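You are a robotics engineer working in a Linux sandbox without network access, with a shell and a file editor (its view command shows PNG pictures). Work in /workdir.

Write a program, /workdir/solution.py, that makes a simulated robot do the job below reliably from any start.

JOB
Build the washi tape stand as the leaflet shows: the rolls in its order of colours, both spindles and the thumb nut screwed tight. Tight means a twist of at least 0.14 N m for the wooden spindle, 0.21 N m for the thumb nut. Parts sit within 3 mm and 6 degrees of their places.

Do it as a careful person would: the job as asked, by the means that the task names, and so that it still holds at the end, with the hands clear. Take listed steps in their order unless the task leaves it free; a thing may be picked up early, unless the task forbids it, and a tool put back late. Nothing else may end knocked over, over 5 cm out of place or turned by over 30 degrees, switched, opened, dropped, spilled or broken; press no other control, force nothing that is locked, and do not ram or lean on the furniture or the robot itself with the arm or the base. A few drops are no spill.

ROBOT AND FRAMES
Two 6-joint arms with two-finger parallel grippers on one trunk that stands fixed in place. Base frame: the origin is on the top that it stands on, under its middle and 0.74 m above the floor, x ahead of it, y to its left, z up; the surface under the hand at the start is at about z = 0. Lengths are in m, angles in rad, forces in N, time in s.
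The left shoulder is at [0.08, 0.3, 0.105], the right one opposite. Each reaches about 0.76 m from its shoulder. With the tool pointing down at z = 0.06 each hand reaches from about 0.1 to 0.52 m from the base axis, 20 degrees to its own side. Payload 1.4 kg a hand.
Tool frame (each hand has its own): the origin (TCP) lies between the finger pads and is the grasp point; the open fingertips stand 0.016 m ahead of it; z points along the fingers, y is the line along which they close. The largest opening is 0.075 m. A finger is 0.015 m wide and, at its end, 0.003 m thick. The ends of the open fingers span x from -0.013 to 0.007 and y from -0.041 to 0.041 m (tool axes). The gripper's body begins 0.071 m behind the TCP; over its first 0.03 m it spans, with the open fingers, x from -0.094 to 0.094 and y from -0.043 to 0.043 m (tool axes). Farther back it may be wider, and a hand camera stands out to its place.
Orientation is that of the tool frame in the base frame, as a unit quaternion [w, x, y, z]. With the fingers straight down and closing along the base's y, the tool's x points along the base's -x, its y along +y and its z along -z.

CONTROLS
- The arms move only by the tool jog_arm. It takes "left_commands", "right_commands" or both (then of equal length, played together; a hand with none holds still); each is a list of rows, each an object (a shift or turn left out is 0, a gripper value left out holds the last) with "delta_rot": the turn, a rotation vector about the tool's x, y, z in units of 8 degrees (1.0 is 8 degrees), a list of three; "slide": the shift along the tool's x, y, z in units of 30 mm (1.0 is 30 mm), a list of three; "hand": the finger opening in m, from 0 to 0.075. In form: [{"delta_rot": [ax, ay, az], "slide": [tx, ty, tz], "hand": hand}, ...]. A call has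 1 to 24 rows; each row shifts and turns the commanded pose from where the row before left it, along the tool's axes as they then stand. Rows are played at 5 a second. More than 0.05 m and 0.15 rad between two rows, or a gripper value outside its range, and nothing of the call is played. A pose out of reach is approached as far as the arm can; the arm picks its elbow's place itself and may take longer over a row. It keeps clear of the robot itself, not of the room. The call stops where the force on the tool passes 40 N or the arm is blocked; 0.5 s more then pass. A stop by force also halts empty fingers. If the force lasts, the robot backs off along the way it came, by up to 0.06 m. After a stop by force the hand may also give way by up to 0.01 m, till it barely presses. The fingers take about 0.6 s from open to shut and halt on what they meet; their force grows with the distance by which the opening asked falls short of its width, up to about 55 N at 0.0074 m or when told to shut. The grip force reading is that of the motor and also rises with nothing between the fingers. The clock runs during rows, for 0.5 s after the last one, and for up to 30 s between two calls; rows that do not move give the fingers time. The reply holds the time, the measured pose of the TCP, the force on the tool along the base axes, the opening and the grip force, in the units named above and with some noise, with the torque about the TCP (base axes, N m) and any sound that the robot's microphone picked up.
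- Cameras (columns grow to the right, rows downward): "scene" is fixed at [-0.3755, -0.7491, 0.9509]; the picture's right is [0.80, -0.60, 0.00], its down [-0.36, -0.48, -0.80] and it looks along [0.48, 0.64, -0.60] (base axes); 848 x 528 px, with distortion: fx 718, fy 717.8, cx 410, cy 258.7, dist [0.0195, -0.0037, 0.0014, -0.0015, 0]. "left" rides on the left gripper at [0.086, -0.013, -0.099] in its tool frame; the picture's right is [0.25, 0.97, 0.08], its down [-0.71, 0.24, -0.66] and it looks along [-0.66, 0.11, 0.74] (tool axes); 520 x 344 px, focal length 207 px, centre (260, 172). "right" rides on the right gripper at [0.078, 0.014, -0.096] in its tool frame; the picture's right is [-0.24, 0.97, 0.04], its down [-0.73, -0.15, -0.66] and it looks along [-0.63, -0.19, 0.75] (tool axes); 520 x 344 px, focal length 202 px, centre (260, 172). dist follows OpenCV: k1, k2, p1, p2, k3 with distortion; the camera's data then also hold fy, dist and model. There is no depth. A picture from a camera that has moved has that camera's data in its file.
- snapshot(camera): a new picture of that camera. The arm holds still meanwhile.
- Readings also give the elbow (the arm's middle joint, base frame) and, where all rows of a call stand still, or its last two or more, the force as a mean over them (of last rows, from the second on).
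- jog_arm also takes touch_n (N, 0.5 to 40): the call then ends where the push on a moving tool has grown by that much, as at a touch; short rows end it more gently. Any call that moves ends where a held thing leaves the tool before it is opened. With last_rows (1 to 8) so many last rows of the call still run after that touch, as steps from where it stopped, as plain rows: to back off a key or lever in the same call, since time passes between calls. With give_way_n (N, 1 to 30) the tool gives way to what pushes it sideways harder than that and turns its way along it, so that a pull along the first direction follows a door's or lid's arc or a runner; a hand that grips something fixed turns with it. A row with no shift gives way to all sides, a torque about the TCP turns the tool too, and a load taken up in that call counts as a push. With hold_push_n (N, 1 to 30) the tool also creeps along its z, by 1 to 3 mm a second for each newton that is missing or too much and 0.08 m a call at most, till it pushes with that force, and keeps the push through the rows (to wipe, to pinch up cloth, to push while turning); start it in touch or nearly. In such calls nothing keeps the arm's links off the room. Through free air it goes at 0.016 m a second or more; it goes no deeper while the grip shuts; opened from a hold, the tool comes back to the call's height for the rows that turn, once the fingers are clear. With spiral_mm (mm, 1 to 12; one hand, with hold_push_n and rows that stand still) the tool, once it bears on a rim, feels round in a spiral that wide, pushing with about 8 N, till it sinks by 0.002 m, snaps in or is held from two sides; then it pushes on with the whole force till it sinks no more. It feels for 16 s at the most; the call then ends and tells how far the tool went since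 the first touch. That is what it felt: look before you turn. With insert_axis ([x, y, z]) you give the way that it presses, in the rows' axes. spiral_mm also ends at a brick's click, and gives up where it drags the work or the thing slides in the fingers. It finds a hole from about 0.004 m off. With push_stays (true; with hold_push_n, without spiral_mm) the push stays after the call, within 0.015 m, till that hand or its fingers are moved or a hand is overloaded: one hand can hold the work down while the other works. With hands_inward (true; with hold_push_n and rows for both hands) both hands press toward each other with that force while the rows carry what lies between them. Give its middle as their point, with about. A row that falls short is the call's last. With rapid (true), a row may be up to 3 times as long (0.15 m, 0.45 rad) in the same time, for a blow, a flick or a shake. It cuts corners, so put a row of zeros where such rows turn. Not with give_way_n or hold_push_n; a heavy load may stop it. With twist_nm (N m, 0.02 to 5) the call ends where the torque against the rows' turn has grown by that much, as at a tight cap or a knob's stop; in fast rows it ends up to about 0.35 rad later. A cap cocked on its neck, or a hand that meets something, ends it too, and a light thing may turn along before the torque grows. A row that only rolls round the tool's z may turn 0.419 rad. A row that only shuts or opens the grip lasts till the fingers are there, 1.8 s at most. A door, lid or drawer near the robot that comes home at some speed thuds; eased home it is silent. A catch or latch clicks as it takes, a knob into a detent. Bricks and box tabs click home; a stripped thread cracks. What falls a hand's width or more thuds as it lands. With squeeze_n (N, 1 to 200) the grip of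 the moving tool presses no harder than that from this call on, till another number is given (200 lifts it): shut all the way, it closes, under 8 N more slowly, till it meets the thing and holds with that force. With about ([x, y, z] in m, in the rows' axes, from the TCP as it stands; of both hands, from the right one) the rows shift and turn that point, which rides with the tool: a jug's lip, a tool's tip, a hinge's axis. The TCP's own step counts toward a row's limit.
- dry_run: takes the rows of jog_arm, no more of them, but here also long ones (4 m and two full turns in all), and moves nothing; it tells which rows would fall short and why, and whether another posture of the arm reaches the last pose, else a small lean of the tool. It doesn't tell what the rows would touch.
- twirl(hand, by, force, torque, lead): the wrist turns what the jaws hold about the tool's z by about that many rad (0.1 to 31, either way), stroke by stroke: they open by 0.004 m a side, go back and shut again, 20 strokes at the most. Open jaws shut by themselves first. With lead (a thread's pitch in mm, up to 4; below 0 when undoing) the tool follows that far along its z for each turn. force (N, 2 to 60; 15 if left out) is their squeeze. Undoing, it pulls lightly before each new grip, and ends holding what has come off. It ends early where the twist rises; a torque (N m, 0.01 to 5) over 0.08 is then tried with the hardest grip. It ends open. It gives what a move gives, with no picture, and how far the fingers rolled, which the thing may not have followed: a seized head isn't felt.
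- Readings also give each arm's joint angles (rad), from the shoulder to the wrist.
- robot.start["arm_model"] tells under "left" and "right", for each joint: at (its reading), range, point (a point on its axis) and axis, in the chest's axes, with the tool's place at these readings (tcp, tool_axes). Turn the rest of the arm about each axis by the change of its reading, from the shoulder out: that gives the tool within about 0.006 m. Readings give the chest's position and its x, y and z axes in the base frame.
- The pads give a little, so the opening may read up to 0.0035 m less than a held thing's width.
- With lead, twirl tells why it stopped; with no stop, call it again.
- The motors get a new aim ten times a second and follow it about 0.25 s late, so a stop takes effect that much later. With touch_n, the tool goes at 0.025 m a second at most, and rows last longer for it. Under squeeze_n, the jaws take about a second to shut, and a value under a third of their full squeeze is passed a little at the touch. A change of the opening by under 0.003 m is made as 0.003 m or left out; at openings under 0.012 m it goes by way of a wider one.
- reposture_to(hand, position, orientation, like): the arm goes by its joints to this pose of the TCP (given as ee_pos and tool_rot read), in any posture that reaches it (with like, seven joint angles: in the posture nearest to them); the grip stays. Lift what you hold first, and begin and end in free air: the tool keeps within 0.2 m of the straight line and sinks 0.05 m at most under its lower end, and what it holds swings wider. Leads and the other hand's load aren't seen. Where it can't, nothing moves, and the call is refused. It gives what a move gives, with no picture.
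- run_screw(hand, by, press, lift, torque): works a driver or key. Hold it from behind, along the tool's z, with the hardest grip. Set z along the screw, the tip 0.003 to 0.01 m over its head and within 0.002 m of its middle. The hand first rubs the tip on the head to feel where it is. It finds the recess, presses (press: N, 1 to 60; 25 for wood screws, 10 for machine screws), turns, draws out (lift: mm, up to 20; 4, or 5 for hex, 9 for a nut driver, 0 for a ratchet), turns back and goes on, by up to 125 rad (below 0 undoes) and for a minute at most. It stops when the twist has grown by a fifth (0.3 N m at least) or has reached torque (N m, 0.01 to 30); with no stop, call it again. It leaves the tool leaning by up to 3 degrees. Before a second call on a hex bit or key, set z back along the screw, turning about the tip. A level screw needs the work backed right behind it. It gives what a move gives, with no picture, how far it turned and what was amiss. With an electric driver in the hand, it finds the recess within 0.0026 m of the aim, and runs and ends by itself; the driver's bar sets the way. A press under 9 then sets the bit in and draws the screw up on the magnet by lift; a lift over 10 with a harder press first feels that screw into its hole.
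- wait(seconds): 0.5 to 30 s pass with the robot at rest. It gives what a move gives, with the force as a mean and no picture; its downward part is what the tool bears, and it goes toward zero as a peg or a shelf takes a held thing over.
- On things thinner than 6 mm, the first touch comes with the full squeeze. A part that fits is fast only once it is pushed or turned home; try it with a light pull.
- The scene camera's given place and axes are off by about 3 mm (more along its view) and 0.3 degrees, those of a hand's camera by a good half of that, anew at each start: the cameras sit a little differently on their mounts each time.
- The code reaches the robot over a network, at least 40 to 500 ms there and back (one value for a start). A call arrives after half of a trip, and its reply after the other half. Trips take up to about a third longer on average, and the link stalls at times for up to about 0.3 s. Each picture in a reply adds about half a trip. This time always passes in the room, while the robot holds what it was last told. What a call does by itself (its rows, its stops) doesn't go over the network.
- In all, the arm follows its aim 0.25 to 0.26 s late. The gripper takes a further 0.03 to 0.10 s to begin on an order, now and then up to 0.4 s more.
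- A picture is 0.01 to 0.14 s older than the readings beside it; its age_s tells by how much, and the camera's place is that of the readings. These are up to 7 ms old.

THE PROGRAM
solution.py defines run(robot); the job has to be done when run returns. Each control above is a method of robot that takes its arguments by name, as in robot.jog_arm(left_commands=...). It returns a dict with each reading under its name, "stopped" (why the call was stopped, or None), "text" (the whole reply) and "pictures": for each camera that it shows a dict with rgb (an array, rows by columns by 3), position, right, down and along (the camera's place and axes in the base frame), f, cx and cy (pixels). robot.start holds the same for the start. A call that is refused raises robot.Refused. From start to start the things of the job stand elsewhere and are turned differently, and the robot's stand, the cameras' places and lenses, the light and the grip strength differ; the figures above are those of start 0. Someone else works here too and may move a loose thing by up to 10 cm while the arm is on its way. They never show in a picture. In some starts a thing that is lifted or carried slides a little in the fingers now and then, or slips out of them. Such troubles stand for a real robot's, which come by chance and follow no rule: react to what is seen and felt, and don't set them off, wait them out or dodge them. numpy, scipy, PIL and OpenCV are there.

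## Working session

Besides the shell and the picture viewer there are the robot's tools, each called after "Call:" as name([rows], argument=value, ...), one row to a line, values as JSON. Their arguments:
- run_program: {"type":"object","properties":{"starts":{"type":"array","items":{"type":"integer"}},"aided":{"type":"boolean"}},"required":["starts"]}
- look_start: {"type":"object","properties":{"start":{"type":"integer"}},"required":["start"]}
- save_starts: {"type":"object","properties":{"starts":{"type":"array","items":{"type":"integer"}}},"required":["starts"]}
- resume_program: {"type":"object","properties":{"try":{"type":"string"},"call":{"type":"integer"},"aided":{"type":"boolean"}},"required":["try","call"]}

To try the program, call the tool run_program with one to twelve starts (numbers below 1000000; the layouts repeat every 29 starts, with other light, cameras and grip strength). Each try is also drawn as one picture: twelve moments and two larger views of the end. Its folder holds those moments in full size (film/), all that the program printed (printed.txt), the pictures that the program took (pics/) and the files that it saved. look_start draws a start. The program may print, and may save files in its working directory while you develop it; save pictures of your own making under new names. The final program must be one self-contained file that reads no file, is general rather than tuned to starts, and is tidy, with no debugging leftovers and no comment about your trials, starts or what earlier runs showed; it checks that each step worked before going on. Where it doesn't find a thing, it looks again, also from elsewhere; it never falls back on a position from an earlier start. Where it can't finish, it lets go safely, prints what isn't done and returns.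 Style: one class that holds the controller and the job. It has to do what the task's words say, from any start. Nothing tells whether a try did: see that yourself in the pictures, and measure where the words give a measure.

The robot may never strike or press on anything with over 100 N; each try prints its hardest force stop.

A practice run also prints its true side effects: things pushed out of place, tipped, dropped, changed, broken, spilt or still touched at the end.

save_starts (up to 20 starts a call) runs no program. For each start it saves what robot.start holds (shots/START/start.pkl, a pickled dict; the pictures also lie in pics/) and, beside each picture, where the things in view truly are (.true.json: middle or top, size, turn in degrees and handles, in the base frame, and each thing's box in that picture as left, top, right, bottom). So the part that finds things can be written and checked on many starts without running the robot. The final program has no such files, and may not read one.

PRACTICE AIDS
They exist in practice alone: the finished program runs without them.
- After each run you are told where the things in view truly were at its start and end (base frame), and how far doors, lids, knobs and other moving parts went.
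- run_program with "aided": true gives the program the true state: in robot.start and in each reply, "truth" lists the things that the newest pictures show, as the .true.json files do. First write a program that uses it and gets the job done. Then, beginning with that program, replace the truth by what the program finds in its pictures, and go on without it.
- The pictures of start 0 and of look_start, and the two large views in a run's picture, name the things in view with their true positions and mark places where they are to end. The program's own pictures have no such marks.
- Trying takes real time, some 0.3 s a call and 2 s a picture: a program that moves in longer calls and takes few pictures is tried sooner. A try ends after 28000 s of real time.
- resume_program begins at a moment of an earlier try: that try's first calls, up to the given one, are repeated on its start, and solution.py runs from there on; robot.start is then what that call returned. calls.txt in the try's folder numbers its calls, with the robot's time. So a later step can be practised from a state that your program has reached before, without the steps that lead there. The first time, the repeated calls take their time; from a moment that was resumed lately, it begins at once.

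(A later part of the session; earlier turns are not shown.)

```bash
cd /workdir && python3 build.py; sed -n 1,420p final.py
```

```text
unused own in _relative_motion
"""Builds the washi tape stand of the leaflet.

The parts are found by fitting their outlines to the pictures. One Kalman filter holds the parts' poses together with
the errors of the arms' readings and of the cameras' mounts, so that every picture also calibrates the robot.
All poses are in the table frame: the base frame, shifted so that the table top is z = 0.
"""
from contextlib import contextmanager, suppress
from itertools import product
from types import SimpleNamespace as Record

import cv2
import numpy as np
from scipy.linalg import eigvalsh
from scipy.spatial.transform import Rotation

# The kit, in metres.
PLATE_HALF = (0.080, 0.035)
PLATE_TOP = 0.018
LABEL_HALF = 0.030
ROD_TOP = 0.1015
STUD_TOP = 0.027
STUD_OFFSET = 0.048
SPINDLE_RADIUS = 0.014
SPINDLE_SHOULDER = 0.064
SPINDLE_LENGTH = 0.073
TUBE_RADIUS = 0.007
TUBE_LENGTH = 0.0645
ROLL_RADIUS = 0.022
ROLL_HEIGHT = 0.015
CORE_RADIUS = 0.0165
BAR_HALF = (0.065, 0.014)
BAR_HEIGHT = 0.010
NUT_RADIUS = 0.0136
NUT_HEIGHT = 0.014
COLLAR_HEIGHT = 0.004
THREAD_PITCH = 0.0008
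THREAD_LENGTH = 0.006
SPINDLE_TWIST = 0.14
NUT_TWIST = 0.21

# The leaflet's rolls from the bottom up, as (left, right) for someone who faces the label on the base.
ROLL_LAYERS = (("red", "teal"), ("orange", "blue"), ("yellow", "purple"), ("green", "pink"))
# The height over which a hand is clear of all that may stand on the table.
ABOVE_ALL = ROD_TOP + 0.015
# Hues in degrees, in a picture that is balanced so that the table is grey.
HUES = {"red": 5, "orange": 26, "yellow": 52, "green": 124, "teal": 182, "blue": 227, "purple": 273, "pink": 338,
        "wood": 35, "brass": 43}

# The part of the table that is mapped, and how near the leaflets behind the kit are taken to stand until they are seen.
CELL = 0.004
TABLE = np.mgrid[-0.04:0.68:CELL, -0.36:0.68:CELL, 0:1][..., 0].transpose(1, 2, 0)
NEAREST_WALL = 0.41
CLUTTER_HEIGHT = 0.04
# The table ends at a wall on the right. How far that way an arm may go, and where each arm points when it is parked.
RIGHT_LIMIT = -0.55
PARKING = {"left": 1.1, "right": -0.8}

GAMMA = 1.6
# The shares of a part's outline that have to lie on edges for it to count as seen, and below which it counts as missed.
MATCH, MISMATCH = 0.6, 0.45

UP = np.array([0.0, 0.0, 1.0])
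TOOL_DOWN = np.diag([-1.0, 1.0, -1.0])
OVERTURNED = np.diag([1.0, -1.0, -1.0])
FINGERTIP = 0.016
FULL_OPENING = 0.075
# The point between the pads, in the tool frame, that is put on a part's axis.
PINCH = np.array([-0.001, 0.0, 0.009])
# For each kind of part: its width in the jaws, how high up it is pinched, and how hard (N). To be put down elsewhere,
# it may also be pinched at some shifts along its length, and be let go with a lean (rad) from which it settles.
GRIPS = {"spindle": Record(width=0.028, height=0.050, squeeze=40, lean=0, shifts=(0, -0.018, -0.036)),
         "tube": Record(width=0.014, height=0.037, squeeze=40, lean=0, shifts=(0, 0.016)),
         "roll": Record(width=0.044, height=0.010, squeeze=20, lean=0, shifts=(0,)),
         "bar": Record(width=0.028, height=0.0085, squeeze=40, lean=0, shifts=(0, 0.025, -0.025, 0.05, -0.05)),
         "nut": Record(width=0.0275, height=0.010, squeeze=40, lean=0.17, shifts=(0, -0.005))}
# The angles between the tool and a part's axis that a grasp may have, and the turns about that axis.
TILTS = np.radians([0, 7, 14, 21, 28, 35, 45, 52, 60, 70, 80, 90, 100, 115, 128, 135, 142, 170])
TILTS = np.outer(TILTS, [1, -1]).ravel()[1:]
TURN_STEP = np.pi / 12
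# By how much each joint trails its aim through friction, the play of the first one (rad), and their stiffness.
JOINT_LAG = np.array([0.004, 0.008, 0.01, 0.009, 0.007, 0.007])
SHOULDER_PLAY = 0.002
JOINT_STIFFNESS = np.array([80, 80, 80, 10, 10, 10])
# With its elbow bent by less than this (rad), an arm cannot make fine moves.
LEAST_BEND = 0.55
# How well it is known where the robot stops a hand that nears its own body.
BODY_DOUBT = 0.016

# An arm's share of the filter state, and the spread of each entry before anything has been seen.
OFFSET, STAND, MOUNT, FLEX, SLACK = slice(0, 6), slice(6, 12), slice(12, 18), slice(18, 24), slice(24, 30)
ARM_SPREAD = np.array([0.02, 0.02, 0.03, 0.05, 0.05, 0.08,
                       0.01, 0.01, 0.01, 0.015, 0.015, 0.015,
                       0.002, 0.002, 0.005, 0.004, 0.004, 0.004,
                       1e-6, 0.001, 0.002, 0.008, 0.02, 0.008,
                       0.001, 0.0007, 0.0007, 0.0015, 0.0015, 0.0015])
SCENE_SPREAD = np.array([0.004, 0.004, 0.008, 0.006, 0.006, 0.006])


def spin(vector):
    """The rotation matrix of a rotation vector."""
    return Rotation.from_rotvec(np.array(vector, float)).as_matrix()


def rotation_vector(matrix):
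    return Rotation.from_matrix(matrix).as_rotvec()


def about(axis, angle):
    """Rotation matrices about the x, y or z axis, for one angle or an array of them."""
    k = "xyz".index(axis)
    i, j = (k + 1) % 3, (k + 2) % 3
    matrix = np.zeros(np.shape(angle) + (3, 3))
    matrix[..., k, k] = 1
    matrix[..., i, i] = matrix[..., j, j] = np.cos(angle)
    matrix[..., j, i] = np.sin(angle)
    matrix[..., i, j] = -np.sin(angle)
    return matrix


def length(vectors):
    return np.sqrt(np.einsum("...i,...i", vectors, vectors))


def unit(vectors):
    return vectors / (length(vectors)[..., None] + 1e-12)


def wrap(angle):
    return (angle + np.pi) % (2 * np.pi) - np.pi


def heading(vector):
    return np.arctan2(vector[..., 1], vector[..., 0])


def is_askew(R):
    """Whether a part's axis is neither upright nor level."""
    return min(abs(R[2, 2]), length(R[:2, 2])) > 0.02


def twists(origin, axes, point):
    """How `point` shifts and turns as a frame at `origin` shifts along and turns about its `axes` (6 x 6)."""
    return np.block([[axes, np.cross(axes.T, point - origin).T], [np.zeros((3, 3)), axes]])


def sweep(profile, half=(0.0, 0.0), at=0.0, marked=()):
    """Edge samples of the surface that a (radius, height) profile sweeps round an upright axis or a rectangle.

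    A row holds the point, its stretch of the edge, the normals of the two faces that meet there, and the way in which
    it gets darker across the edge. That last is set only at the `marked` corners of the profile, which show even
    where they are no part of the silhouette.
    """
    centres, angles = [], []
    corners = np.array([[1, 1], [-1, 1], [-1, -1], [1, -1], [1, 1]]) * half
    for k in range(4):
        for angle in np.linspace(0, np.pi / 2, 3 if half[0] else 12, endpoint=False):
            centres.append(corners[k])
            angles.append(k * np.pi / 2 + angle)
        for share in np.linspace(0, 1, int(length(corners[k + 1] - corners[k]) / 0.003), endpoint=False):
            centres.append(corners[k] + share * (corners[k + 1] - corners[k]))
            angles.append((k + 1) * np.pi / 2)
    centres = np.c_[centres, np.zeros(len(angles))] + [at, 0, 0]
    radial = np.c_[np.cos(angles), np.sin(angles), np.zeros(len(angles))]
    profile = np.array(profile, float)
    slopes = unit(np.diff(profile, axis=0))
    rings = [centres + r * radial + z * UP for r, z in profile]
    faces = [dz * radial - dr * UP for dr, dz in slopes]
    rows = []
    for i in range(1, len(profile) - 1):
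        stretch = (np.roll(rings[i], -1, 0) - np.roll(rings[i], 1, 0)) / 2
        wall = faces[i] if abs(slopes[i, 1]) > abs(slopes[i - 1, 1]) else faces[i - 1]
        rows.append(np.stack([rings[i], stretch, faces[i - 1], faces[i], unit(wall * [1, 1, 0]) * (i in marked)], 1))
    for i, face in enumerate(faces):
        count = int(np.ceil((profile[i + 1, 1] - profile[i, 1]) / 0.003)) if slopes[i, 1] > 0.1 else 0
        sides = unit(face + np.roll(face, 1, 0)), unit(face + np.roll(face, -1, 0))
        for k in range(count):
            stretch = (rings[i + 1] - rings[i]) / count
            rows.append(np.stack([rings[i] + (k + 0.5) * stretch, stretch, *sides, 0 * face], 1))
    return np.concatenate(rows)


def hole(radius, height, at=0.0):
    """The rim of a hole in a top face."""
    return sweep([(radius + 0.001, height), (radius, height), (0, height - 0.0001)], at=at, marked=[1])


def border(radius, height):
    """The circle in a top face at which a part's colour ends. It is marked twice over, and counts as silhouette."""
    return hole(radius, height) * np.c_[[1, 1, 1, 1, 2]]


def solid(low, high, radius, half=(0.0, 0.0), at=(0.0, 0.0), bore=-1.0):
    """An upright cylinder, ring or box."""
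    return Record(low=low, high=high, radius=radius, half=np.array(half), at=np.array(at), bore=bore)


def distance_to(solids, points):
    """The signed distance from points to the nearest of some solids."""
    nearest = np.full(points.shape[:-1], np.inf)
    for body in solids:
        beyond = np.abs(points[..., :2] - body.at) - body.half
        out = length(np.maximum(beyond, 0)) + np.minimum(np.maximum(beyond[..., 0], beyond[..., 1]), 0)
        side = np.maximum(out - body.radius, body.bore - out)
        end = np.maximum(body.low - points[..., 2], points[..., 2] - body.high)
        inside = np.minimum(np.maximum(side, end), 0)
        nearest = np.minimum(nearest, np.hypot(np.maximum(side, 0), np.maximum(end, 0)) + inside)
    return nearest


def shape(edges, solids):
    """A kind of part: the edges by which it is seen, and the solids that take up its room."""
    edges = np.concatenate(edges)
    height = max(body.high for body in solids)
    middle = UP * (edges[:, 0, 2].min() + edges[:, 0, 2].max()) / 2
    size = max(length(edges[:, 0] - middle).max(), height - middle[2])
    return Record(edges=edges, solids=solids, height=height, middle=middle, size=size)


def drum(radius, top, bottom=0.0, half=(0.0, 0.0), marked=(2,)):
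    """The edges of an upright cylinder or box."""
    profile = [(radius - 0.001, bottom), (radius, bottom), (radius, top), (radius - 0.001, top)]
    return sweep(profile, half, marked=marked)


def plate():
    """The edges of the base, without those that the pale label on one of its sides may blur."""
    edges = drum(0, PLATE_TOP - 0.0003, 0.0033, np.subtract(PLATE_HALF, 0.0003), marked=())
    return edges[(np.abs(edges[:, 0, 0]) > LABEL_HALF + 0.002) | (edges[:, 0, 2] > 0.01)]


# Each part has its origin in the middle of its underside, as it sits in the finished stand.
SHAPES = {
    "base": shape([plate()],
                  [solid(0.003, PLATE_TOP, 0, PLATE_HALF), solid(0, ROD_TOP, 0.003),
                   solid(0, STUD_TOP, 0.003, at=(STUD_OFFSET, 0)), solid(0, STUD_TOP, 0.003, at=(-STUD_OFFSET, 0))]),
    "spindle": shape([sweep([(0.0035, 0.001), (0.0035, 0), (SPINDLE_RADIUS, 0), (SPINDLE_RADIUS, 0.060),
                             (0.011, SPINDLE_SHOULDER), (0.0035, SPINDLE_SHOULDER), (0.0035, 0.0715),
                             (0.002, SPINDLE_LENGTH), (0, SPINDLE_LENGTH)], marked=[1])],
                     [solid(0, 0.060, SPINDLE_RADIUS), solid(0, SPINDLE_SHOULDER, 0.011),
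                      solid(0, SPINDLE_LENGTH, 0.0035)]),
    "tube": shape([drum(TUBE_RADIUS, TUBE_LENGTH), hole(0.003, TUBE_LENGTH)], [solid(0, TUBE_LENGTH, TUBE_RADIUS)]),
    "roll": shape([drum(ROLL_RADIUS, ROLL_HEIGHT, marked=()), border(CORE_RADIUS, ROLL_HEIGHT)],
                  [solid(0, ROLL_HEIGHT, ROLL_RADIUS, bore=0.015)]),
    "bar": shape([drum(0, BAR_HEIGHT, half=BAR_HALF), hole(0.003, BAR_HEIGHT),
                  hole(0.0043, BAR_HEIGHT, STUD_OFFSET), hole(0.0043, BAR_HEIGHT, -STUD_OFFSET)],
                 [solid(0, BAR_HEIGHT, 0, BAR_HALF)]),
    "nut": shape([drum(NUT_RADIUS, NUT_HEIGHT, COLLAR_HEIGHT, marked=(1, 2)),
                  hole(0.0029, NUT_HEIGHT), hole(0.0029, 0) @ OVERTURNED],
                 [solid(COLLAR_HEIGHT, NUT_HEIGHT, NUT_RADIUS), solid(0, COLLAR_HEIGHT, 0.008)]),
}
# The robot's trunk, and the (height, radius, half sides) of the solids that make up an arm's foot.
TRUNK = [solid(0, 0.07, 0.055), solid(0, 0.115, 0.038), solid(0, 0.2, 0.035, at=(-0.02, 0)),
         solid(0, 0.6, 0.045, at=(-0.07, 0))]
FOOT = [(0.054, 0.005, (0.03, 0.096)), (0.116, 0.055, (0, 0)), (0.15, 0.036, (0, 0))]


def seat(x, z, entry, play, clear=0.0, twist=0.0):
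    """A part's place in the base's frame.

    The part goes on over a top at the height `entry`, for which it has to be lined up to within `play`. Below `clear`
    nothing can catch it any more. If it is screwed on, it is tight at `twist`.
    """
    return Record(x=x, z=z, entry=entry, play=play, clear=clear, twist=twist)


def finger_section(z):
    """A finger's thickness and how far it flares toward the tool's -x, at a place along the tool's z."""
    thickness = np.interp(z, [-0.045, -0.0075, FINGERTIP], [0.0255, 0.008, 0.003])
    flare = np.interp(z, [-0.055, -0.04, -0.02, 0, FINGERTIP], [0.09, 0.055, 0.03, 0.014, 0.005])
    return thickness, flare


def inside_gripper(points, gap, margin):
    """Whether points in the tool frame lie in the fingers or in the gripper's body."""
    x, y, z = points[..., 0], np.abs(points[..., 1]), points[..., 2]
    thickness, flare = finger_section(z)
    finger = (z < FINGERTIP + margin) & (y > gap / 2 - margin) & (y < gap / 2 + thickness + margin)
    body = (z < -0.057 + margin) & (y < 0.045 + margin)
    return (finger | body) & (x < 0.007 + margin) & (x > -flare - margin)


def gripper_hull(gap, side):
    """Balls that cover a gripper with its camera and wrist, as rows of (x, y, z, radius) in the tool frame."""
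    balls = [(-0.044, 0, z, 0.044) for z in (-0.12, -0.16, -0.2)]
    balls += [(0.084 + u, -0.014 * side + y, -0.104 + u, 0.015) for u in (-0.03, -0.01, 0.01) for y in (-0.012, 0.012)]
    balls += [(x, y, -0.064, 0.009) for x in np.linspace(-0.088, 0.004, 9) for y in np.linspace(-0.039, 0.039, 8)]
    for z in (FINGERTIP, 0.008, 0, -0.009, -0.018, -0.027, -0.036, -0.045, -0.054):
        thickness, flare = min(0.003 + 0.37 * (FINGERTIP - z), 0.026), 0.005 + 1.22 * (FINGERTIP - z)
        across = gap / 2 + np.linspace(0, thickness, 2 + (thickness > 0.012))
        balls += [(x, y, z, 0.04 * (FINGERTIP - z)) for x in np.linspace(-flare, 0.006, int(flare / 0.009) + 2)
                  for y in np.r_[across, -across]]
    return np.array(balls)


def project(view, points):
    """The pixels (column, row) at which a view shows points."""
    local = (points - view.p) @ view.R
    flat = local[..., :2] / np.maximum(local[..., 2:], 1e-3)
    if view.dist is not None:
        k1, k2, p1, p2, k3 = view.dist
        x, y = flat[..., 0], flat[..., 1]
        r2 = np.minimum(x * x + y * y, 2.0)
        gain = 1 + r2 * (k1 + r2 * (k2 + r2 * k3))
        flat = np.stack([x * gain + 2 * p1 * x * y + p2 * (r2 + 2 * x * x),
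                         y * gain + p1 * (r2 + 2 * y * y) + 2 * p2 * x * y], -1)
    return flat * view.focal + view.centre


def cast(view, pixels, height):
    """Where the rays through pixels meet a level plane."""
    flat = (pixels - view.centre) / view.focal
    for _ in range(1 if view.dist is None else 3):
        rays = np.concatenate([flat, np.ones_like(flat[..., :1])], -1) @ view.R.T
        flat = flat + (pixels - project(view, view.p + rays)) / view.focal
    return view.p + rays * (height - view.p[2]) / np.minimum(rays[..., 2:], -0.02)


def pixel_motion(view, points, origin):
    """How the pixels of points move as their body shifts, and turns about `origin` (n x 2 x 6)."""
    local = (points - view.p) @ view.R
    depth = np.maximum(local[:, 2], 1e-3)[:, None, None]
    shift = (view.R.T[:2] - local[:, :2, None] / depth * view.R.T[2]) * view.focal[:, None] / depth
    return np.concatenate([shift, np.cross((points - origin)[:, None], shift)], -1)


def in_frame(view, pixels, margin=3):
    return ((pixels > margin) & (pixels < np.array(view.image.shape[1::-1]) - 1 - margin)).all(-1)


def sample(image, pixels):
    """An image's values at a two-dimensional array of pixels."""
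    return cv2.remap(image, np.clip(pixels, -9, 9999).astype(np.float32), None, cv2.INTER_LINEAR,
                     borderMode=cv2.BORDER_REPLICATE)


def chroma(colours):
    """Colours as complex numbers whose angle is the hue; grey is zero."""
    return colours @ np.exp(2j * np.pi / 3 * np.arange(3)).astype(np.complex64)


def hue_error(tints, colour):
    """How many degrees the hues of some chroma values lie from a named colour."""
    return np.abs(np.degrees(np.angle(tints * np.exp(-1j * np.radians(HUES[colour])))))


class StandBuilder:
    """The robot's controller, its picture of the table, and the job."""

    def __init__(self, robot):
        self.robot = robot
        self.arms = {name: self._make_arm(name, k) for k, name in enumerate(("left", "right"))}
        self.left, self.right = self.arms.values()
        self.busy = self.left
        self.scene_slot = slice(2 * len(ARM_SPREAD), 2 * len(ARM_SPREAD) + 6)
        self.parts = []
        self.base = self._make_part("base", "base", None, None)
        studs, tube_top = (-STUD_OFFSET, STUD_OFFSET), PLATE_TOP + TUBE_LENGTH
        self.rolls = [self._make_part(f"{colour} roll", "roll", colour,
                                      seat(x, PLATE_TOP + k * ROLL_HEIGHT, PLATE_TOP + SPINDLE_LENGTH, 0.001, 0.075))
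                      for k, layer in enumerate(ROLL_LAYERS) for colour, x in zip(layer, studs)]
        bar = self._make_part("keeper bar", "bar", "wood", seat(0, tube_top, ROD_TOP, 0.0005, 0.086))
        spindles = [self._make_part(f"{side} spindle", "spindle", "wood",
                                    seat(x, PLATE_TOP, STUD_TOP, 0.0004, twist=SPINDLE_TWIST))
                    for side, x in zip(("left", "right"), studs)]
        tube = self._make_part("brass tube", "tube", "brass", seat(0, PLATE_TOP, ROD_TOP, 0.0005, 0.087))
        nut = self._make_part("thumb nut", "nut", "brass",
                              seat(0, tube_top + BAR_HEIGHT, ROD_TOP, 0.0004, twist=NUT_TWIST))
        self.to_do = [*spindles, tube, *self.rolls, bar, nut]
        self.handled = self.to_do[0]
        self.setbacks = 0
        self.false_alarms = set()
        self.errors = np.zeros(self.scene_slot.stop)
        self.covariance = np.zeros((self.parts[-1].slot.stop,) * 2)
        self._doubt_calibration()
        self.table_colour = {}
        self.feet = [solid(0, high, radius, half, arm.origin[:2])
                     for arm in self.arms.values() for high, radius, half in FOOT]
        self.floor = ABOVE_ALL
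        self.wall = np.full(TABLE.shape[1], NEAREST_WALL)
        self.bare = np.zeros(TABLE.shape[:2], bool)
        self.random = np.random.default_rng(0)
        self._read(robot.start)
        self.cameras = {name: self._describe_camera(arm) for name, arm in self.arms.items()}

    def _make_arm(self, name, index):
        """An arm's geometry, taken from the robot's model, and its changing state."""
        model = self.robot.start["arm_model"][name]
        joints = [0, 1, 3, 4, 5, 6]
        chest = np.array(self.robot.start["chest position"])
        q, points = np.array(model["at"])[joints], np.array(model["point"])[joints] + chest
        side = 1 if name == "left" else -1
        links = np.diff(points, axis=0) @ about("z", -side * q[0])
        pitch = q[1] + q[2] + q[3]
        arm = Record(name=name, side=side, limits=np.array(model["range"])[joints],
                     origin=np.array([*points[0, :2], points[1, 2]]), shoulder=links[0, 0], upper=length(links[1]),
                     fore=length(links[2]), crook=q[1] + q[2] - np.arctan2(links[2, 0], links[2, 2]),
                     wrist=links[3] @ [np.sin(pitch), 0, np.cos(pitch)], tool=np.zeros(3),
                     slot=slice(index * len(ARM_SPREAD), (index + 1) * len(ARM_SPREAD)),
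                     q=q, aim=None, moves=np.zeros(6), lag=JOINT_LAG, play=0.0, gap=FULL_OPENING,
                     twist=0.0, pull=0.0, held=None)
        wrist, axes = self._forward(arm, q)[:2]
        arm.tool = (model["tcp"] + chest - wrist) @ axes
        aside = about("z", PARKING[name])
        arm.parked = self._inverse(arm, arm.origin + aside @ [0.2, 0, 0.13], aside @ about("y", -0.4) @ TOOL_DOWN)
        upper_arm = np.linspace(*self._forward(arm, arm.parked)[2][1:3], 4)[1:]
        arm.parked_solids = [solid(z - 0.07, z + 0.06, 0.07, at=(x, y)) for x, y, z in upper_arm]
        return arm

    def _other(self, arm):
        return self.right if arm is self.left else self.left

    def _make_part(self, name, kind, colour, place):
        """A part's pose (p, R) is given in the frame of its carrier: an arm, the base, or None for the table."""
        first = self.scene_slot.stop + 6 * len(self.parts)
        part = Record(name=name, kind=kind, colour=colour, shape=SHAPES[kind], slot=slice(first, first + 6),
                      opening=GRIPS[kind].width + 0.014 if kind in GRIPS else None,
                      seat=place, p=None, R=np.eye(3), carrier=None, misses=0)
        self.parts.append(part)
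        return part
```

```bash
cd /workdir && sed -n 420,830p final.py
```

```text
    # ---------------------------------------------------------------- kinematics

    @staticmethod
    def _forward(arm, q):
        """The tool's pose as the robot reads it, and each joint's point and axis, for joint angles q."""
        turret = about("z", -arm.side * q[..., 0])
        points = [arm.origin + 0 * turret[..., 0], arm.origin + arm.shoulder * turret[..., 0]]
        pitch = q[..., 1] + q[..., 2] + q[..., 3]
        for link, angle in ((arm.upper, q[..., 1]), (arm.fore, q[..., 1] + q[..., 2] - arm.crook), (arm.wrist, pitch)):
            points.append(points[-1] + link * (turret @ about("y", angle))[..., 2])
        pitched = turret @ about("y", pitch - np.pi)
        leaned = pitched @ about("x", arm.side * (q[..., 4] - np.pi / 2))
        R = leaned @ about("z", arm.side * q[..., 5]) @ TOOL_DOWN
        axes = [-arm.side * turret[..., 2], turret[..., 1], turret[..., 1], turret[..., 1],
                arm.side * pitched[..., 0], arm.side * leaned[..., 2]]
        return points[-1] + R @ arm.tool, R, np.stack(points + points[-1:], -2), np.stack(axes, -2)

    @staticmethod
    def _inverse(arm, p, R):
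        """The joint angles for a tool pose as the robot reads it. Out of reach, the elbow is beyond its range."""
        wrist = p - R @ arm.tool - arm.origin
        azimuth = heading(wrist)
        local = about("z", -azimuth) @ R @ TOOL_DOWN
        pitch = np.pi + np.arctan2(local[..., 0, 2], local[..., 2, 2])
        lean = np.arcsin(np.clip(-local[..., 1, 2], -1, 1))
        roll = np.arctan2(local[..., 1, 0], local[..., 1, 1])
        out = length(wrist[..., :2]) - arm.shoulder - arm.wrist * np.sin(pitch)
        up = wrist[..., 2] - arm.wrist * np.cos(pitch)
        bend = np.arccos(np.clip((out ** 2 + up ** 2 - arm.upper ** 2 - arm.fore ** 2) / (2 * arm.upper * arm.fore),
                                 -1, 1))
        shoulder = np.arctan2(out, up) - np.arctan2(arm.fore * np.sin(bend), arm.upper + arm.fore * np.cos(bend))
        elbow = np.where(bend > 0.05, bend + arm.crook, -1.0)
        return np.stack([-arm.side * azimuth, shoulder, elbow, pitch - shoulder - elbow,
                         np.pi / 2 + arm.side * lean, arm.side * roll], -1)

    @staticmethod
    def _leeway(arm, q):
        """How far joint angles are from the nearest end of a range; negative beyond it."""
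        return np.minimum(q - arm.limits[:, 0], arm.limits[:, 1] - q).min(-1)

    def _gravity_load(self, arm, q):
        """Roughly the torque with which the arm's own weight bends each joint."""
        p, R, points, axes = self._forward(arm, q)
        links = (points[..., 1:4, :] + points[..., 2:5, :]) / 2
        centres = np.concatenate([links, points[..., 5:, :], (p + R @ [-0.045, 0, -0.09])[..., None, :]], -2)
        weights = 9.81 * np.triu(np.tile([1.5, 1.0, 0.5, 0.4, 0.7], (6, 1)), -1)
        levers = weights @ centres - weights.sum(1)[:, None] * points
        return axes[..., 1] * levers[..., 0] - axes[..., 0] * levers[..., 1]

    def _give(self, arm, q, point):
        """Which way a point at the tool gives to a force from below, for each unit that it rises."""
        points, axes = self._forward(arm, q)[2:]
        effects = np.cross(axes, point - points)
        way = np.sum(effects * effects[..., 2:] / JOINT_STIFFNESS[:, None], -2)
        return way / way[..., 2:]

    def _joint_errors(self, arm, q):
        errors = self.errors[arm.slot]
        return errors[OFFSET] + errors[SLACK] + errors[FLEX] * self._gravity_load(arm, q) + np.eye(6)[0] * arm.play

    def _true_arm(self, arm, q):
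        """Like _forward, but where the arm truly is when its joints read q."""
        p, R, points, axes = self._forward(arm, q + self._joint_errors(arm, q))
        stand = self.errors[arm.slot][STAND]
        turn = spin(stand[3:])
        shift = arm.origin + stand[:3] - turn @ arm.origin
        return p @ turn.T + shift, turn @ R, points @ turn.T + shift, axes @ turn.T

    def _tool(self, arm):
        return self._true_arm(arm, arm.q)[:2]

    def _joints_for(self, arm, p, R):
        """What the joints have to read for the tool to be truly at a pose."""
        stand = self.errors[arm.slot][STAND]
        turn = spin(stand[3:])
        q = self._inverse(arm, (p - arm.origin - stand[:3]) @ turn + arm.origin, turn.T @ R)
        return q - self._joint_errors(arm, q - self._joint_errors(arm, q))

    # ---------------------------------------------------------------- the filter

    def _doubt_calibration(self):
        spread = np.concatenate([ARM_SPREAD, ARM_SPREAD, SCENE_SPREAD])
        self._set_doubt(slice(0, len(spread)), np.diag(spread ** 2))

    def _set_doubt(self, slot, covariance):
        self.covariance[slot] = 0
        self.covariance[:, slot] = 0
        self.covariance[slot, slot] = covariance

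    def _add_doubt(self, part, spread):
        self.covariance[part.slot, part.slot] += np.diag(np.square(spread))

    def _is_arm(self, carrier):
        return carrier is self.left or carrier is self.right

    def _frame(self, carrier):
        """The pose of an arm's tool, of a part, or of the table (None)."""
        if carrier is None:
            return np.zeros(3), np.eye(3)
        if self._is_arm(carrier):
            return self._tool(carrier)
        p, R = self._frame(carrier.carrier)
        return p + R @ carrier.p, R @ carrier.R

    def _frame_motion(self, carrier, point):
        """How a point that is fixed in a carrier's frame shifts and turns with the filter's state."""
        if carrier is None:
            return np.zeros((6, len(self.covariance)))
        if not self._is_arm(carrier):
            motion = self._frame_motion(carrier.carrier, point)
            motion[:, carrier.slot] = twists(self._frame(carrier)[0], self._frame(carrier.carrier)[1], point)
            return motion
        points, axes = self._true_arm(carrier, carrier.q)[2:]
        joints = np.vstack([np.cross(axes, point - points).T, axes.T])
        motion = self._frame_motion(None, point)
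        own = motion[:, carrier.slot]
        own[:, OFFSET] = own[:, SLACK] = joints
        own[:, FLEX] = joints * self._gravity_load(carrier, carrier.q)
        own[:, STAND] = twists(carrier.origin, np.eye(3), point)
        return motion

    def _relative_motion(self, view, part, point):
        """How a point of a part (or of the table) moves against a view's camera with the filter's state."""
        motion = self._frame_motion(part, point) - self._frame_motion(view.arm, point)
        own = motion[:, view.arm.slot][:, MOUNT] if view.arm else motion[:, self.scene_slot]
        own -= twists(view.p, view.R, point)
        return motion

    def _place_camera(self, view):
        error = self.errors[view.arm.slot][MOUNT] if view.arm else self.errors[self.scene_slot]
        p, R = self._frame(view.arm)
        view.p = p + R @ (view.mount_p + view.mount_R @ error[:3])
        view.R = R @ view.mount_R @ spin(error[3:])

    def _learn(self, motion, information, pull):
        """The Kalman update for a measurement of `motion @ state`, given in information form."""
        cross = self.covariance @ motion.T
        gain = cross @ np.linalg.inv(np.eye(len(motion)) + information @ motion @ cross)
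        change = gain @ pull
        self.covariance -= gain @ information @ cross.T
        self.covariance = (self.covariance + self.covariance.T) / 2
        self.errors += change[:len(self.errors)]
        for part in self._known_parts():
            part.p = part.p + change[part.slot][:3]
            part.R = spin(change[part.slot][3:]) @ part.R

    def _loosen(self, arm, travel):
        """The slack in the joints is forgotten as the arm moves on."""
        slot = slice(arm.slot.start + SLACK.start, arm.slot.stop)
        kept = np.exp(-travel / 0.05)
        self.errors[slot] *= kept
        self.covariance[slot] *= kept
        self.covariance[:, slot] *= kept
        self.covariance[slot, slot] += np.diag((1 - kept ** 2) * ARM_SPREAD[SLACK] ** 2)

    def _known_parts(self):
        return [part for part in self.parts
                if part.p is not None and (part.carrier is not self.base or self.base.p is not None)]

    def _hand_over(self, part, carrier):
        """Let a part ride with another carrier from now on, at the place where it is."""
        p, R = self._frame(part)
        origin, axes = self._frame(carrier)
        change = np.eye(len(self.covariance))
        change[part.slot] = twists(p, axes, p).T @ (self._frame_motion(part, p) - self._frame_motion(carrier, p))
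        self.covariance = change @ self.covariance @ change.T
        part.p, part.R, part.carrier = (p - origin) @ axes, axes.T @ R, carrier

    @staticmethod
    def _resting_doubt(kind, R, shift, turn):
        """The covariance of a part that rests on the table or leans on something."""
        if is_askew(R):
            return np.diag(np.square([shift] * 3 + [2 * turn] * 3))
        round_upright = kind not in ("base", "bar") and abs(R[2, 2]) > 0.7
        return np.diag(np.square([shift, shift, 0.0002, 0.002, 0.002, 0.002 if round_upright else turn]))

    def _rest(self, part, p, R, shift=0.02, turn=0.1):
        """Take a part to rest on the table near a pose."""
        part.p, part.R, part.carrier = p, R, None
        self._set_doubt(part.slot, self._resting_doubt(part.kind, R, shift, turn))

    def _seat(self, part, height):
        """Take a part to be on the axis of its seat, at about a height."""
        part.p, part.R, part.carrier = np.array([part.seat.x, 0, height]), np.eye(3), self.base
        self._set_doubt(part.slot, np.diag(np.square([part.seat.play, part.seat.play, 0.001, 0.005, 0.005, 0.005])))

    # ---------------------------------------------------------------- the controls

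    def _read(self, reply):
        for name, arm in self.arms.items():
            w, x, y, z = reply[f"{name}_tool_rot"]
            q = self._inverse(arm, np.array(reply[f"{name}_ee_pos"]), Rotation.from_quat([x, y, z, w]).as_matrix())
            self._loosen(arm, np.abs(q - arm.q).max())
            arm.play = np.clip(arm.play + arm.q[0] - q[0], -SHOULDER_PLAY, SHOULDER_PLAY)
            arm.q, arm.gap = q, reply[f"{name}_finger_gap"]
            arm.twist, arm.pull = reply[f"{name}_moment"][2], -reply[f"{name}_wrist_force"][2]
        return reply

    def _jog(self, arm, rows, **options):
        """Play rows on one arm, and give what the robot says to them. A stop raises a RuntimeError."""
        text = ""
        for first in range(0, len(rows), 24):
            reply = self._read(self.robot.jog_arm(**{f"{arm.name}_commands": rows[first:first + 24]}, **options))
            if reply["stopped"]:
                arm.aim, arm.moves = None, np.zeros(6)
                raise RuntimeError(f"the {arm.name} arm was stopped: {reply['stopped']}")
            text += reply["text"]
        return text

    def _rows(self, arm, postures, opening):
        """The rows that lead from the first of some postures through the others."""
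        p, R = self._forward(arm, np.array(postures))[:2]
        turns = rotation_vector(R[:-1].transpose(0, 2, 1) @ R[1:])
        rows = [{"slide": (shift @ axes / 0.03).tolist(), "delta_rot": (turn / np.radians(8)).tolist()}
                for shift, axes, turn in zip(np.diff(p, axis=0), R, turns)]
        if opening is not None:
            rows[0]["hand"] = float(opening)
        return rows

    def _follow(self, arm, path, opening=None, pace=0.045, free=True, **options):
        """Go through joint angles, aiming beyond each by as much as the joints' friction will hold them back.

        Rows are steps from the last aim, which is kept track of. Moves through `free` air refine it and the friction.
        """
        last, swing = arm.q, 0.3 if options.get("rapid") else 0.14
        aims = [arm.q if arm.aim is None else arm.aim]
        for q in path:
            sense = np.sign(q - last) * (np.abs(q - last) > 0.0008)
            aim = np.clip(q + sense * arm.lag, *arm.limits.T)
            p, R = self._forward(arm, np.linspace(aims[-1], aim, 9))[:2]
            turn = length(rotation_vector(R[1:] @ R[:-1].transpose(0, 2, 1))).max()
            count = int(8 * max(length(np.diff(p, axis=0)).max() / pace, turn / swing)) + 1
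            aims.extend(np.linspace(aims[-1], aim, count + 1)[1:])
            last = q
        text = self._jog(arm, self._rows(arm, aims, opening), **options)
        short = length(self._forward(arm, arm.q)[0] - self._forward(arm, last)[0])
        arm.aim = aims[-1]
        if "leant on" in text:
            raise RuntimeError(f"the {arm.name} arm touched something")
        if "would meet" in text and short > 0.004:
            arm.aim, arm.moves = None, np.zeros(6)
            if short > 0.012:
                raise RuntimeError(f"the {arm.name} arm would meet the robot's body")
        elif free:
            miss = np.clip(arm.q - last, -0.03, 0.03) * np.abs(sense)
            arm.moves += np.abs(sense)
            arm.aim = arm.aim + miss * np.maximum(1 / (arm.moves + 0.5), 0.2)
            arm.lag = np.clip(arm.lag - 0.06 * sense * miss * (arm.moves > 2), 0.4 * JOINT_LAG, 2 * JOINT_LAG)

    # ---------------------------------------------------------------- seeing

    def _make_view(self, camera, picture):
        """A picture with its camera, in colours that make the table a neutral grey of brightness 1."""
        arm = self.arms.get(camera)
        p, R = self._forward(arm, arm.q)[:2] if arm else self._frame(None)
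        axes = Rotation.from_matrix(np.c_[picture["right"], picture["down"], picture["along"]]).as_matrix()
        view = Record(arm=arm, mount_p=(picture["position"] - p) @ R, mount_R=R.T @ axes, dist=picture.get("dist"),
                      focal=np.array([picture["f"], picture.get("fy", picture["f"])]),
                      centre=np.array([picture["cx"], picture["cy"]]) - 0.5, figures={}, scores={},
                      posture=arm and (arm.q, arm.play), gap=arm and arm.gap, limbs=self._limbs(),
                      image=cv2.GaussianBlur(np.float32(picture["rgb"]) ** GAMMA, (0, 0), 0.6) ** (1 / GAMMA))
        self._place_camera(view)
        pixels = np.mgrid[0:view.image.shape[1]:6, 0:view.image.shape[0]:6].reshape(2, -1).T
        spots = cast(view, pixels, 0)
        on_table = (np.abs(spots[:, :2] - [0.22, 0.05]) < [0.22, 0.33]).all(1)
        on_table[on_table] = ~self._behind_robot(view, spots[on_table])
        colours = view.image[pixels[:, 1], pixels[:, 0]]
        if camera in self.table_colour:
            balanced = colours / self.table_colour[camera]
            on_table &= np.abs(chroma(balanced)) < 0.25 * balanced.mean(1)
        if on_table.sum() > 400 or camera not in self.table_colour:
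            colours = colours[on_table] if on_table.sum() > 50 else colours
            self.table_colour[camera] = np.median(colours[colours.sum(1) >= np.percentile(colours.sum(1), 40)], 0)
        view.image /= self.table_colour[camera]
        view.tints = chroma(view.image)
        view.glare = cv2.GaussianBlur(np.float32(picture["rgb"].max(2) > 244), (0, 0), 0.8)
        return view

    def _limbs(self):
        """Points along the trunk and the arms."""
        lines = [(0.05 * UP, np.array([-0.2, 0, 0.6]))]
        for arm in self.arms.values():
            p, _, points = self._forward(arm, arm.q)[:3]
            lines += zip(points, [*points[1:], p])
        return np.concatenate([np.linspace(a, b, int(length(b - a) / 0.03) + 1) for a, b in lines])

    def _describe_camera(self, arm):
        """A hand's camera in its tool frame, with a mask of where in its picture the open fingers leave it clear."""
        camera = self._make_view(arm.name, self.robot.start["pictures"][arm.name])
        camera.p, camera.R, camera.gap = camera.mount_p, camera.mount_R, FULL_OPENING
        pixels = np.mgrid[0:camera.image.shape[1]:4, 0:camera.image.shape[0]:4].T
        rays = np.dstack([(pixels - camera.centre) / camera.focal, np.ones(pixels.shape[:2])]) @ camera.R.T
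        covered = self._behind_robot(camera, camera.p + rays.reshape(-1, 3)).reshape(rays.shape[:2])
        clear = cv2.erode(np.float32(in_frame(camera, pixels) & ~covered), np.ones((9, 9)))
        clear = cv2.resize(clear, None, fx=4, fy=4)
        return Record(p=camera.p, R=camera.R, dist=None, focal=camera.focal, centre=camera.centre, clear=clear)

    def _snapshot(self, camera):
        return self._make_view(camera, self.robot.snapshot(camera=camera)["pictures"][camera])

    @staticmethod
    def _figure(view, colour):
        """The picture in three channels: its brightness, how much it has of a colour, and where glare hides that."""
        if colour not in view.figures:
            brightness = view.image ** GAMMA @ np.float32([0.23, 0.48, 0.09])
            tint = (view.tints * np.exp(-1j * np.radians(HUES.get(colour, 0)))).real
            view.figures = {colour: np.float32(np.dstack([brightness, tint, view.glare]))}
        return view.figures[colour]

    @staticmethod
    def _behind_robot(view, points):
        if view.arm is None:
            return (length(np.cross(view.limbs - view.p, unit(points - view.p)[:, None])) < 0.05).any(1)
        rays = (points - view.p) @ view.R @ view.mount_R.T
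        steps = np.arange(0.06, 0.2, 0.003)
        way = view.mount_p + unit(rays)[:, None] * steps[:, None]
        return (inside_gripper(way, view.gap, 0.002) & (steps < length(rays)[:, None])).any(1)

    def _hidden(self, view, points, bodies):
        """Which points are hidden by the robot or by some parts, each given as (shape, p, R, margin)."""
        hidden = ~in_frame(view, project(view, points)) | ((points - view.p) @ view.R[:, 2] < 0.03)
        hidden[~hidden] = self._behind_robot(view, points[~hidden])
        rays, distances = unit(view.p - points), length(view.p - points)
        steps = np.r_[0.0015:0.02:0.0015, 0.02:min(distances.max(), 0.26):0.004]
        for body, p, R, margin in bodies:
            middle = p + R @ body.middle - points
            ahead = np.maximum(np.sum(middle * rays, 1), 0)
            near = ~hidden & (length(middle) ** 2 - ahead ** 2 < (body.size + 0.002) ** 2)
            if near.any():
                way = points[near, None] + rays[near, None] * np.minimum(steps, distances[near, None])[..., None]
                gaps = distance_to(body.solids, (way - p) @ R)
                hidden[near] = (gaps < np.minimum(0.1 * steps - 0.0006, margin)).any(1)
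        return hidden

    def _bodies(self, without=None):
        """The known parts, but for one with its riders, and for the loose ones that have been missed."""
        parts = [part for part in self._known_parts() if part.misses < 2 or part.carrier or part is self.base]
        return [(part.shape, *self._frame(part), 0.001) for part in parts
                if without is None or (part is not without and part.carrier is not without)]

    def _outline(self, view, part, p, R):
        """The edge samples that a view would show of a part at a pose, or None if they are too few to go by."""
        edges = part.shape.edges
        facing = np.einsum("nij,nj->ni", edges[:, 2:4], (view.p - p) @ R - edges[:, 0]) > 0
        silhouette = facing[:, 0] != facing[:, 1]
        shown = silhouette | (facing[:, 0] & edges[:, 4].any(1))
        edges, silhouette = edges[shown] @ R.T, silhouette[shown]
        points = edges[:, 0] + p
        pixels = project(view, points)
        stretch = project(view, points + edges[:, 1]) - pixels
        outward = np.where(silhouette[:, None], edges[:, 2] + edges[:, 3], edges[:, 4])
        silhouette |= length(edges[:, 4]) > 1.5
        normals = unit(stretch[:, ::-1] * [1, -1])
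        normals *= np.sign(np.sum(normals * (project(view, points + 1e-4 * outward) - pixels), 1))[:, None]
        weights = np.minimum(length(stretch) / 2.5, 1) * np.where(silhouette, 1, 0.6)
        riders = [(other.shape, p + R @ other.p, R @ other.R, 0.001)
                  for other in self.parts if other.carrier is part and other.p is not None]
        free = ~self._hidden(view, points, self._bodies(part) + riders + [(part.shape, p, R, -0.0004)])
        extent, share = weights[free].sum(), weights[free].sum() / (weights.sum() + 1e-9)
        if share < 0.25 or extent < 9:
            return None
        return Record(points=(points[free] - p) @ R, pixels=pixels[free], normals=normals[free], weights=weights[free],
                      silhouette=silhouette[free], extent=extent, share=share)

    @staticmethod
    def _contrast(part, outline, step):
        """How much a step in the figure, from inside to outside, looks like the edge expected at each sample."""
        light, tint = step[..., 0], np.maximum(step[..., 1], 0.3 * step[..., 2] - 0.003)
        return np.where(outline.silhouette, np.minimum(np.hypot(light, tint), 5 * tint) if part.colour else -light,
                        np.abs(light) if part.colour == "brass" else light)

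    def _best_shift(self, figure, part, outline, covariance):
        """The shift in the picture, within its covariance, that puts most of an outline on edges."""
        reach = int(min(3 * np.sqrt(eigvalsh(covariance)[1]), 50))
        if reach < 2:
            return np.zeros(2)
        shifts = np.mgrid[-reach:reach + 1, -reach:reach + 1].reshape(2, -1).T
        oddness = np.sum(shifts @ np.linalg.inv(covariance + np.eye(2)) * shifts, 1)
        shifts, oddness = shifts[oddness < 10], oddness[oddness < 10]
        pixels = outline.pixels + shifts[:, None]
        step = sample(figure, pixels - outline.normals) - sample(figure, pixels + outline.normals)
        merit = np.tanh(np.maximum(self._contrast(part, outline, step), 0) / 0.2) @ outline.weights / outline.extent
        return shifts[np.argmax(merit - 0.01 * oddness)]

    def _find_edges(self, figure, part, outline, reach):
        """For each sample of an outline, how far along its normal the clearest edge lies, and its contrast."""
        offsets = np.arange(-reach - 1.25, reach + 1.3, 0.5)
        profile = sample(figure, outline.pixels + outline.normals * offsets[:, None, None])
        drops, offsets = self._contrast(part, outline, profile[:-3] - profile[3:]).T, offsets[:-3] + 0.75
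        peaks = (drops[:, 1:-1] >= drops[:, :-2]) & (drops[:, 1:-1] > drops[:, 2:])
        merit = peaks * np.minimum(drops[:, 1:-1], 0.25) * np.exp(-0.7 * (offsets[1:-1] / reach) ** 2)
        best, rows = merit.argmax(1) + 1, np.arange(len(drops))
        before, top, after = drops[rows, best - 1], drops[rows, best], drops[rows, best + 1]
        between = np.clip(0.25 * (after - before) / np.maximum(2 * top - before - after, 1e-6), -0.25, 0.25)
        return offsets[best] + between, np.where(merit.max(1) > 0, top, 0)

    def _fit(self, view, part, p, R, doubt, hue_slack=0):
        """Fit a part's outline to a view, from a pose that is known with the covariance `doubt`.

        Gives None if too little of the part is in sight. Else it gives the fitted pose, the share of the outline that
        lies on edges of the part's colour (score), that share for the direction in which it is least (all_round), and
        the measurement in information form.
        """
        outline = self._outline(view, part, p, R)
        if outline is None:
            return None
        figure = self._figure(view, part.colour)
        centre = pixel_motion(view, p + outline.points.mean(0, keepdims=True) @ R.T, p)[0]
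        spread = centre @ doubt @ centre.T
        shift = self._best_shift(figure, part, outline, spread)
```

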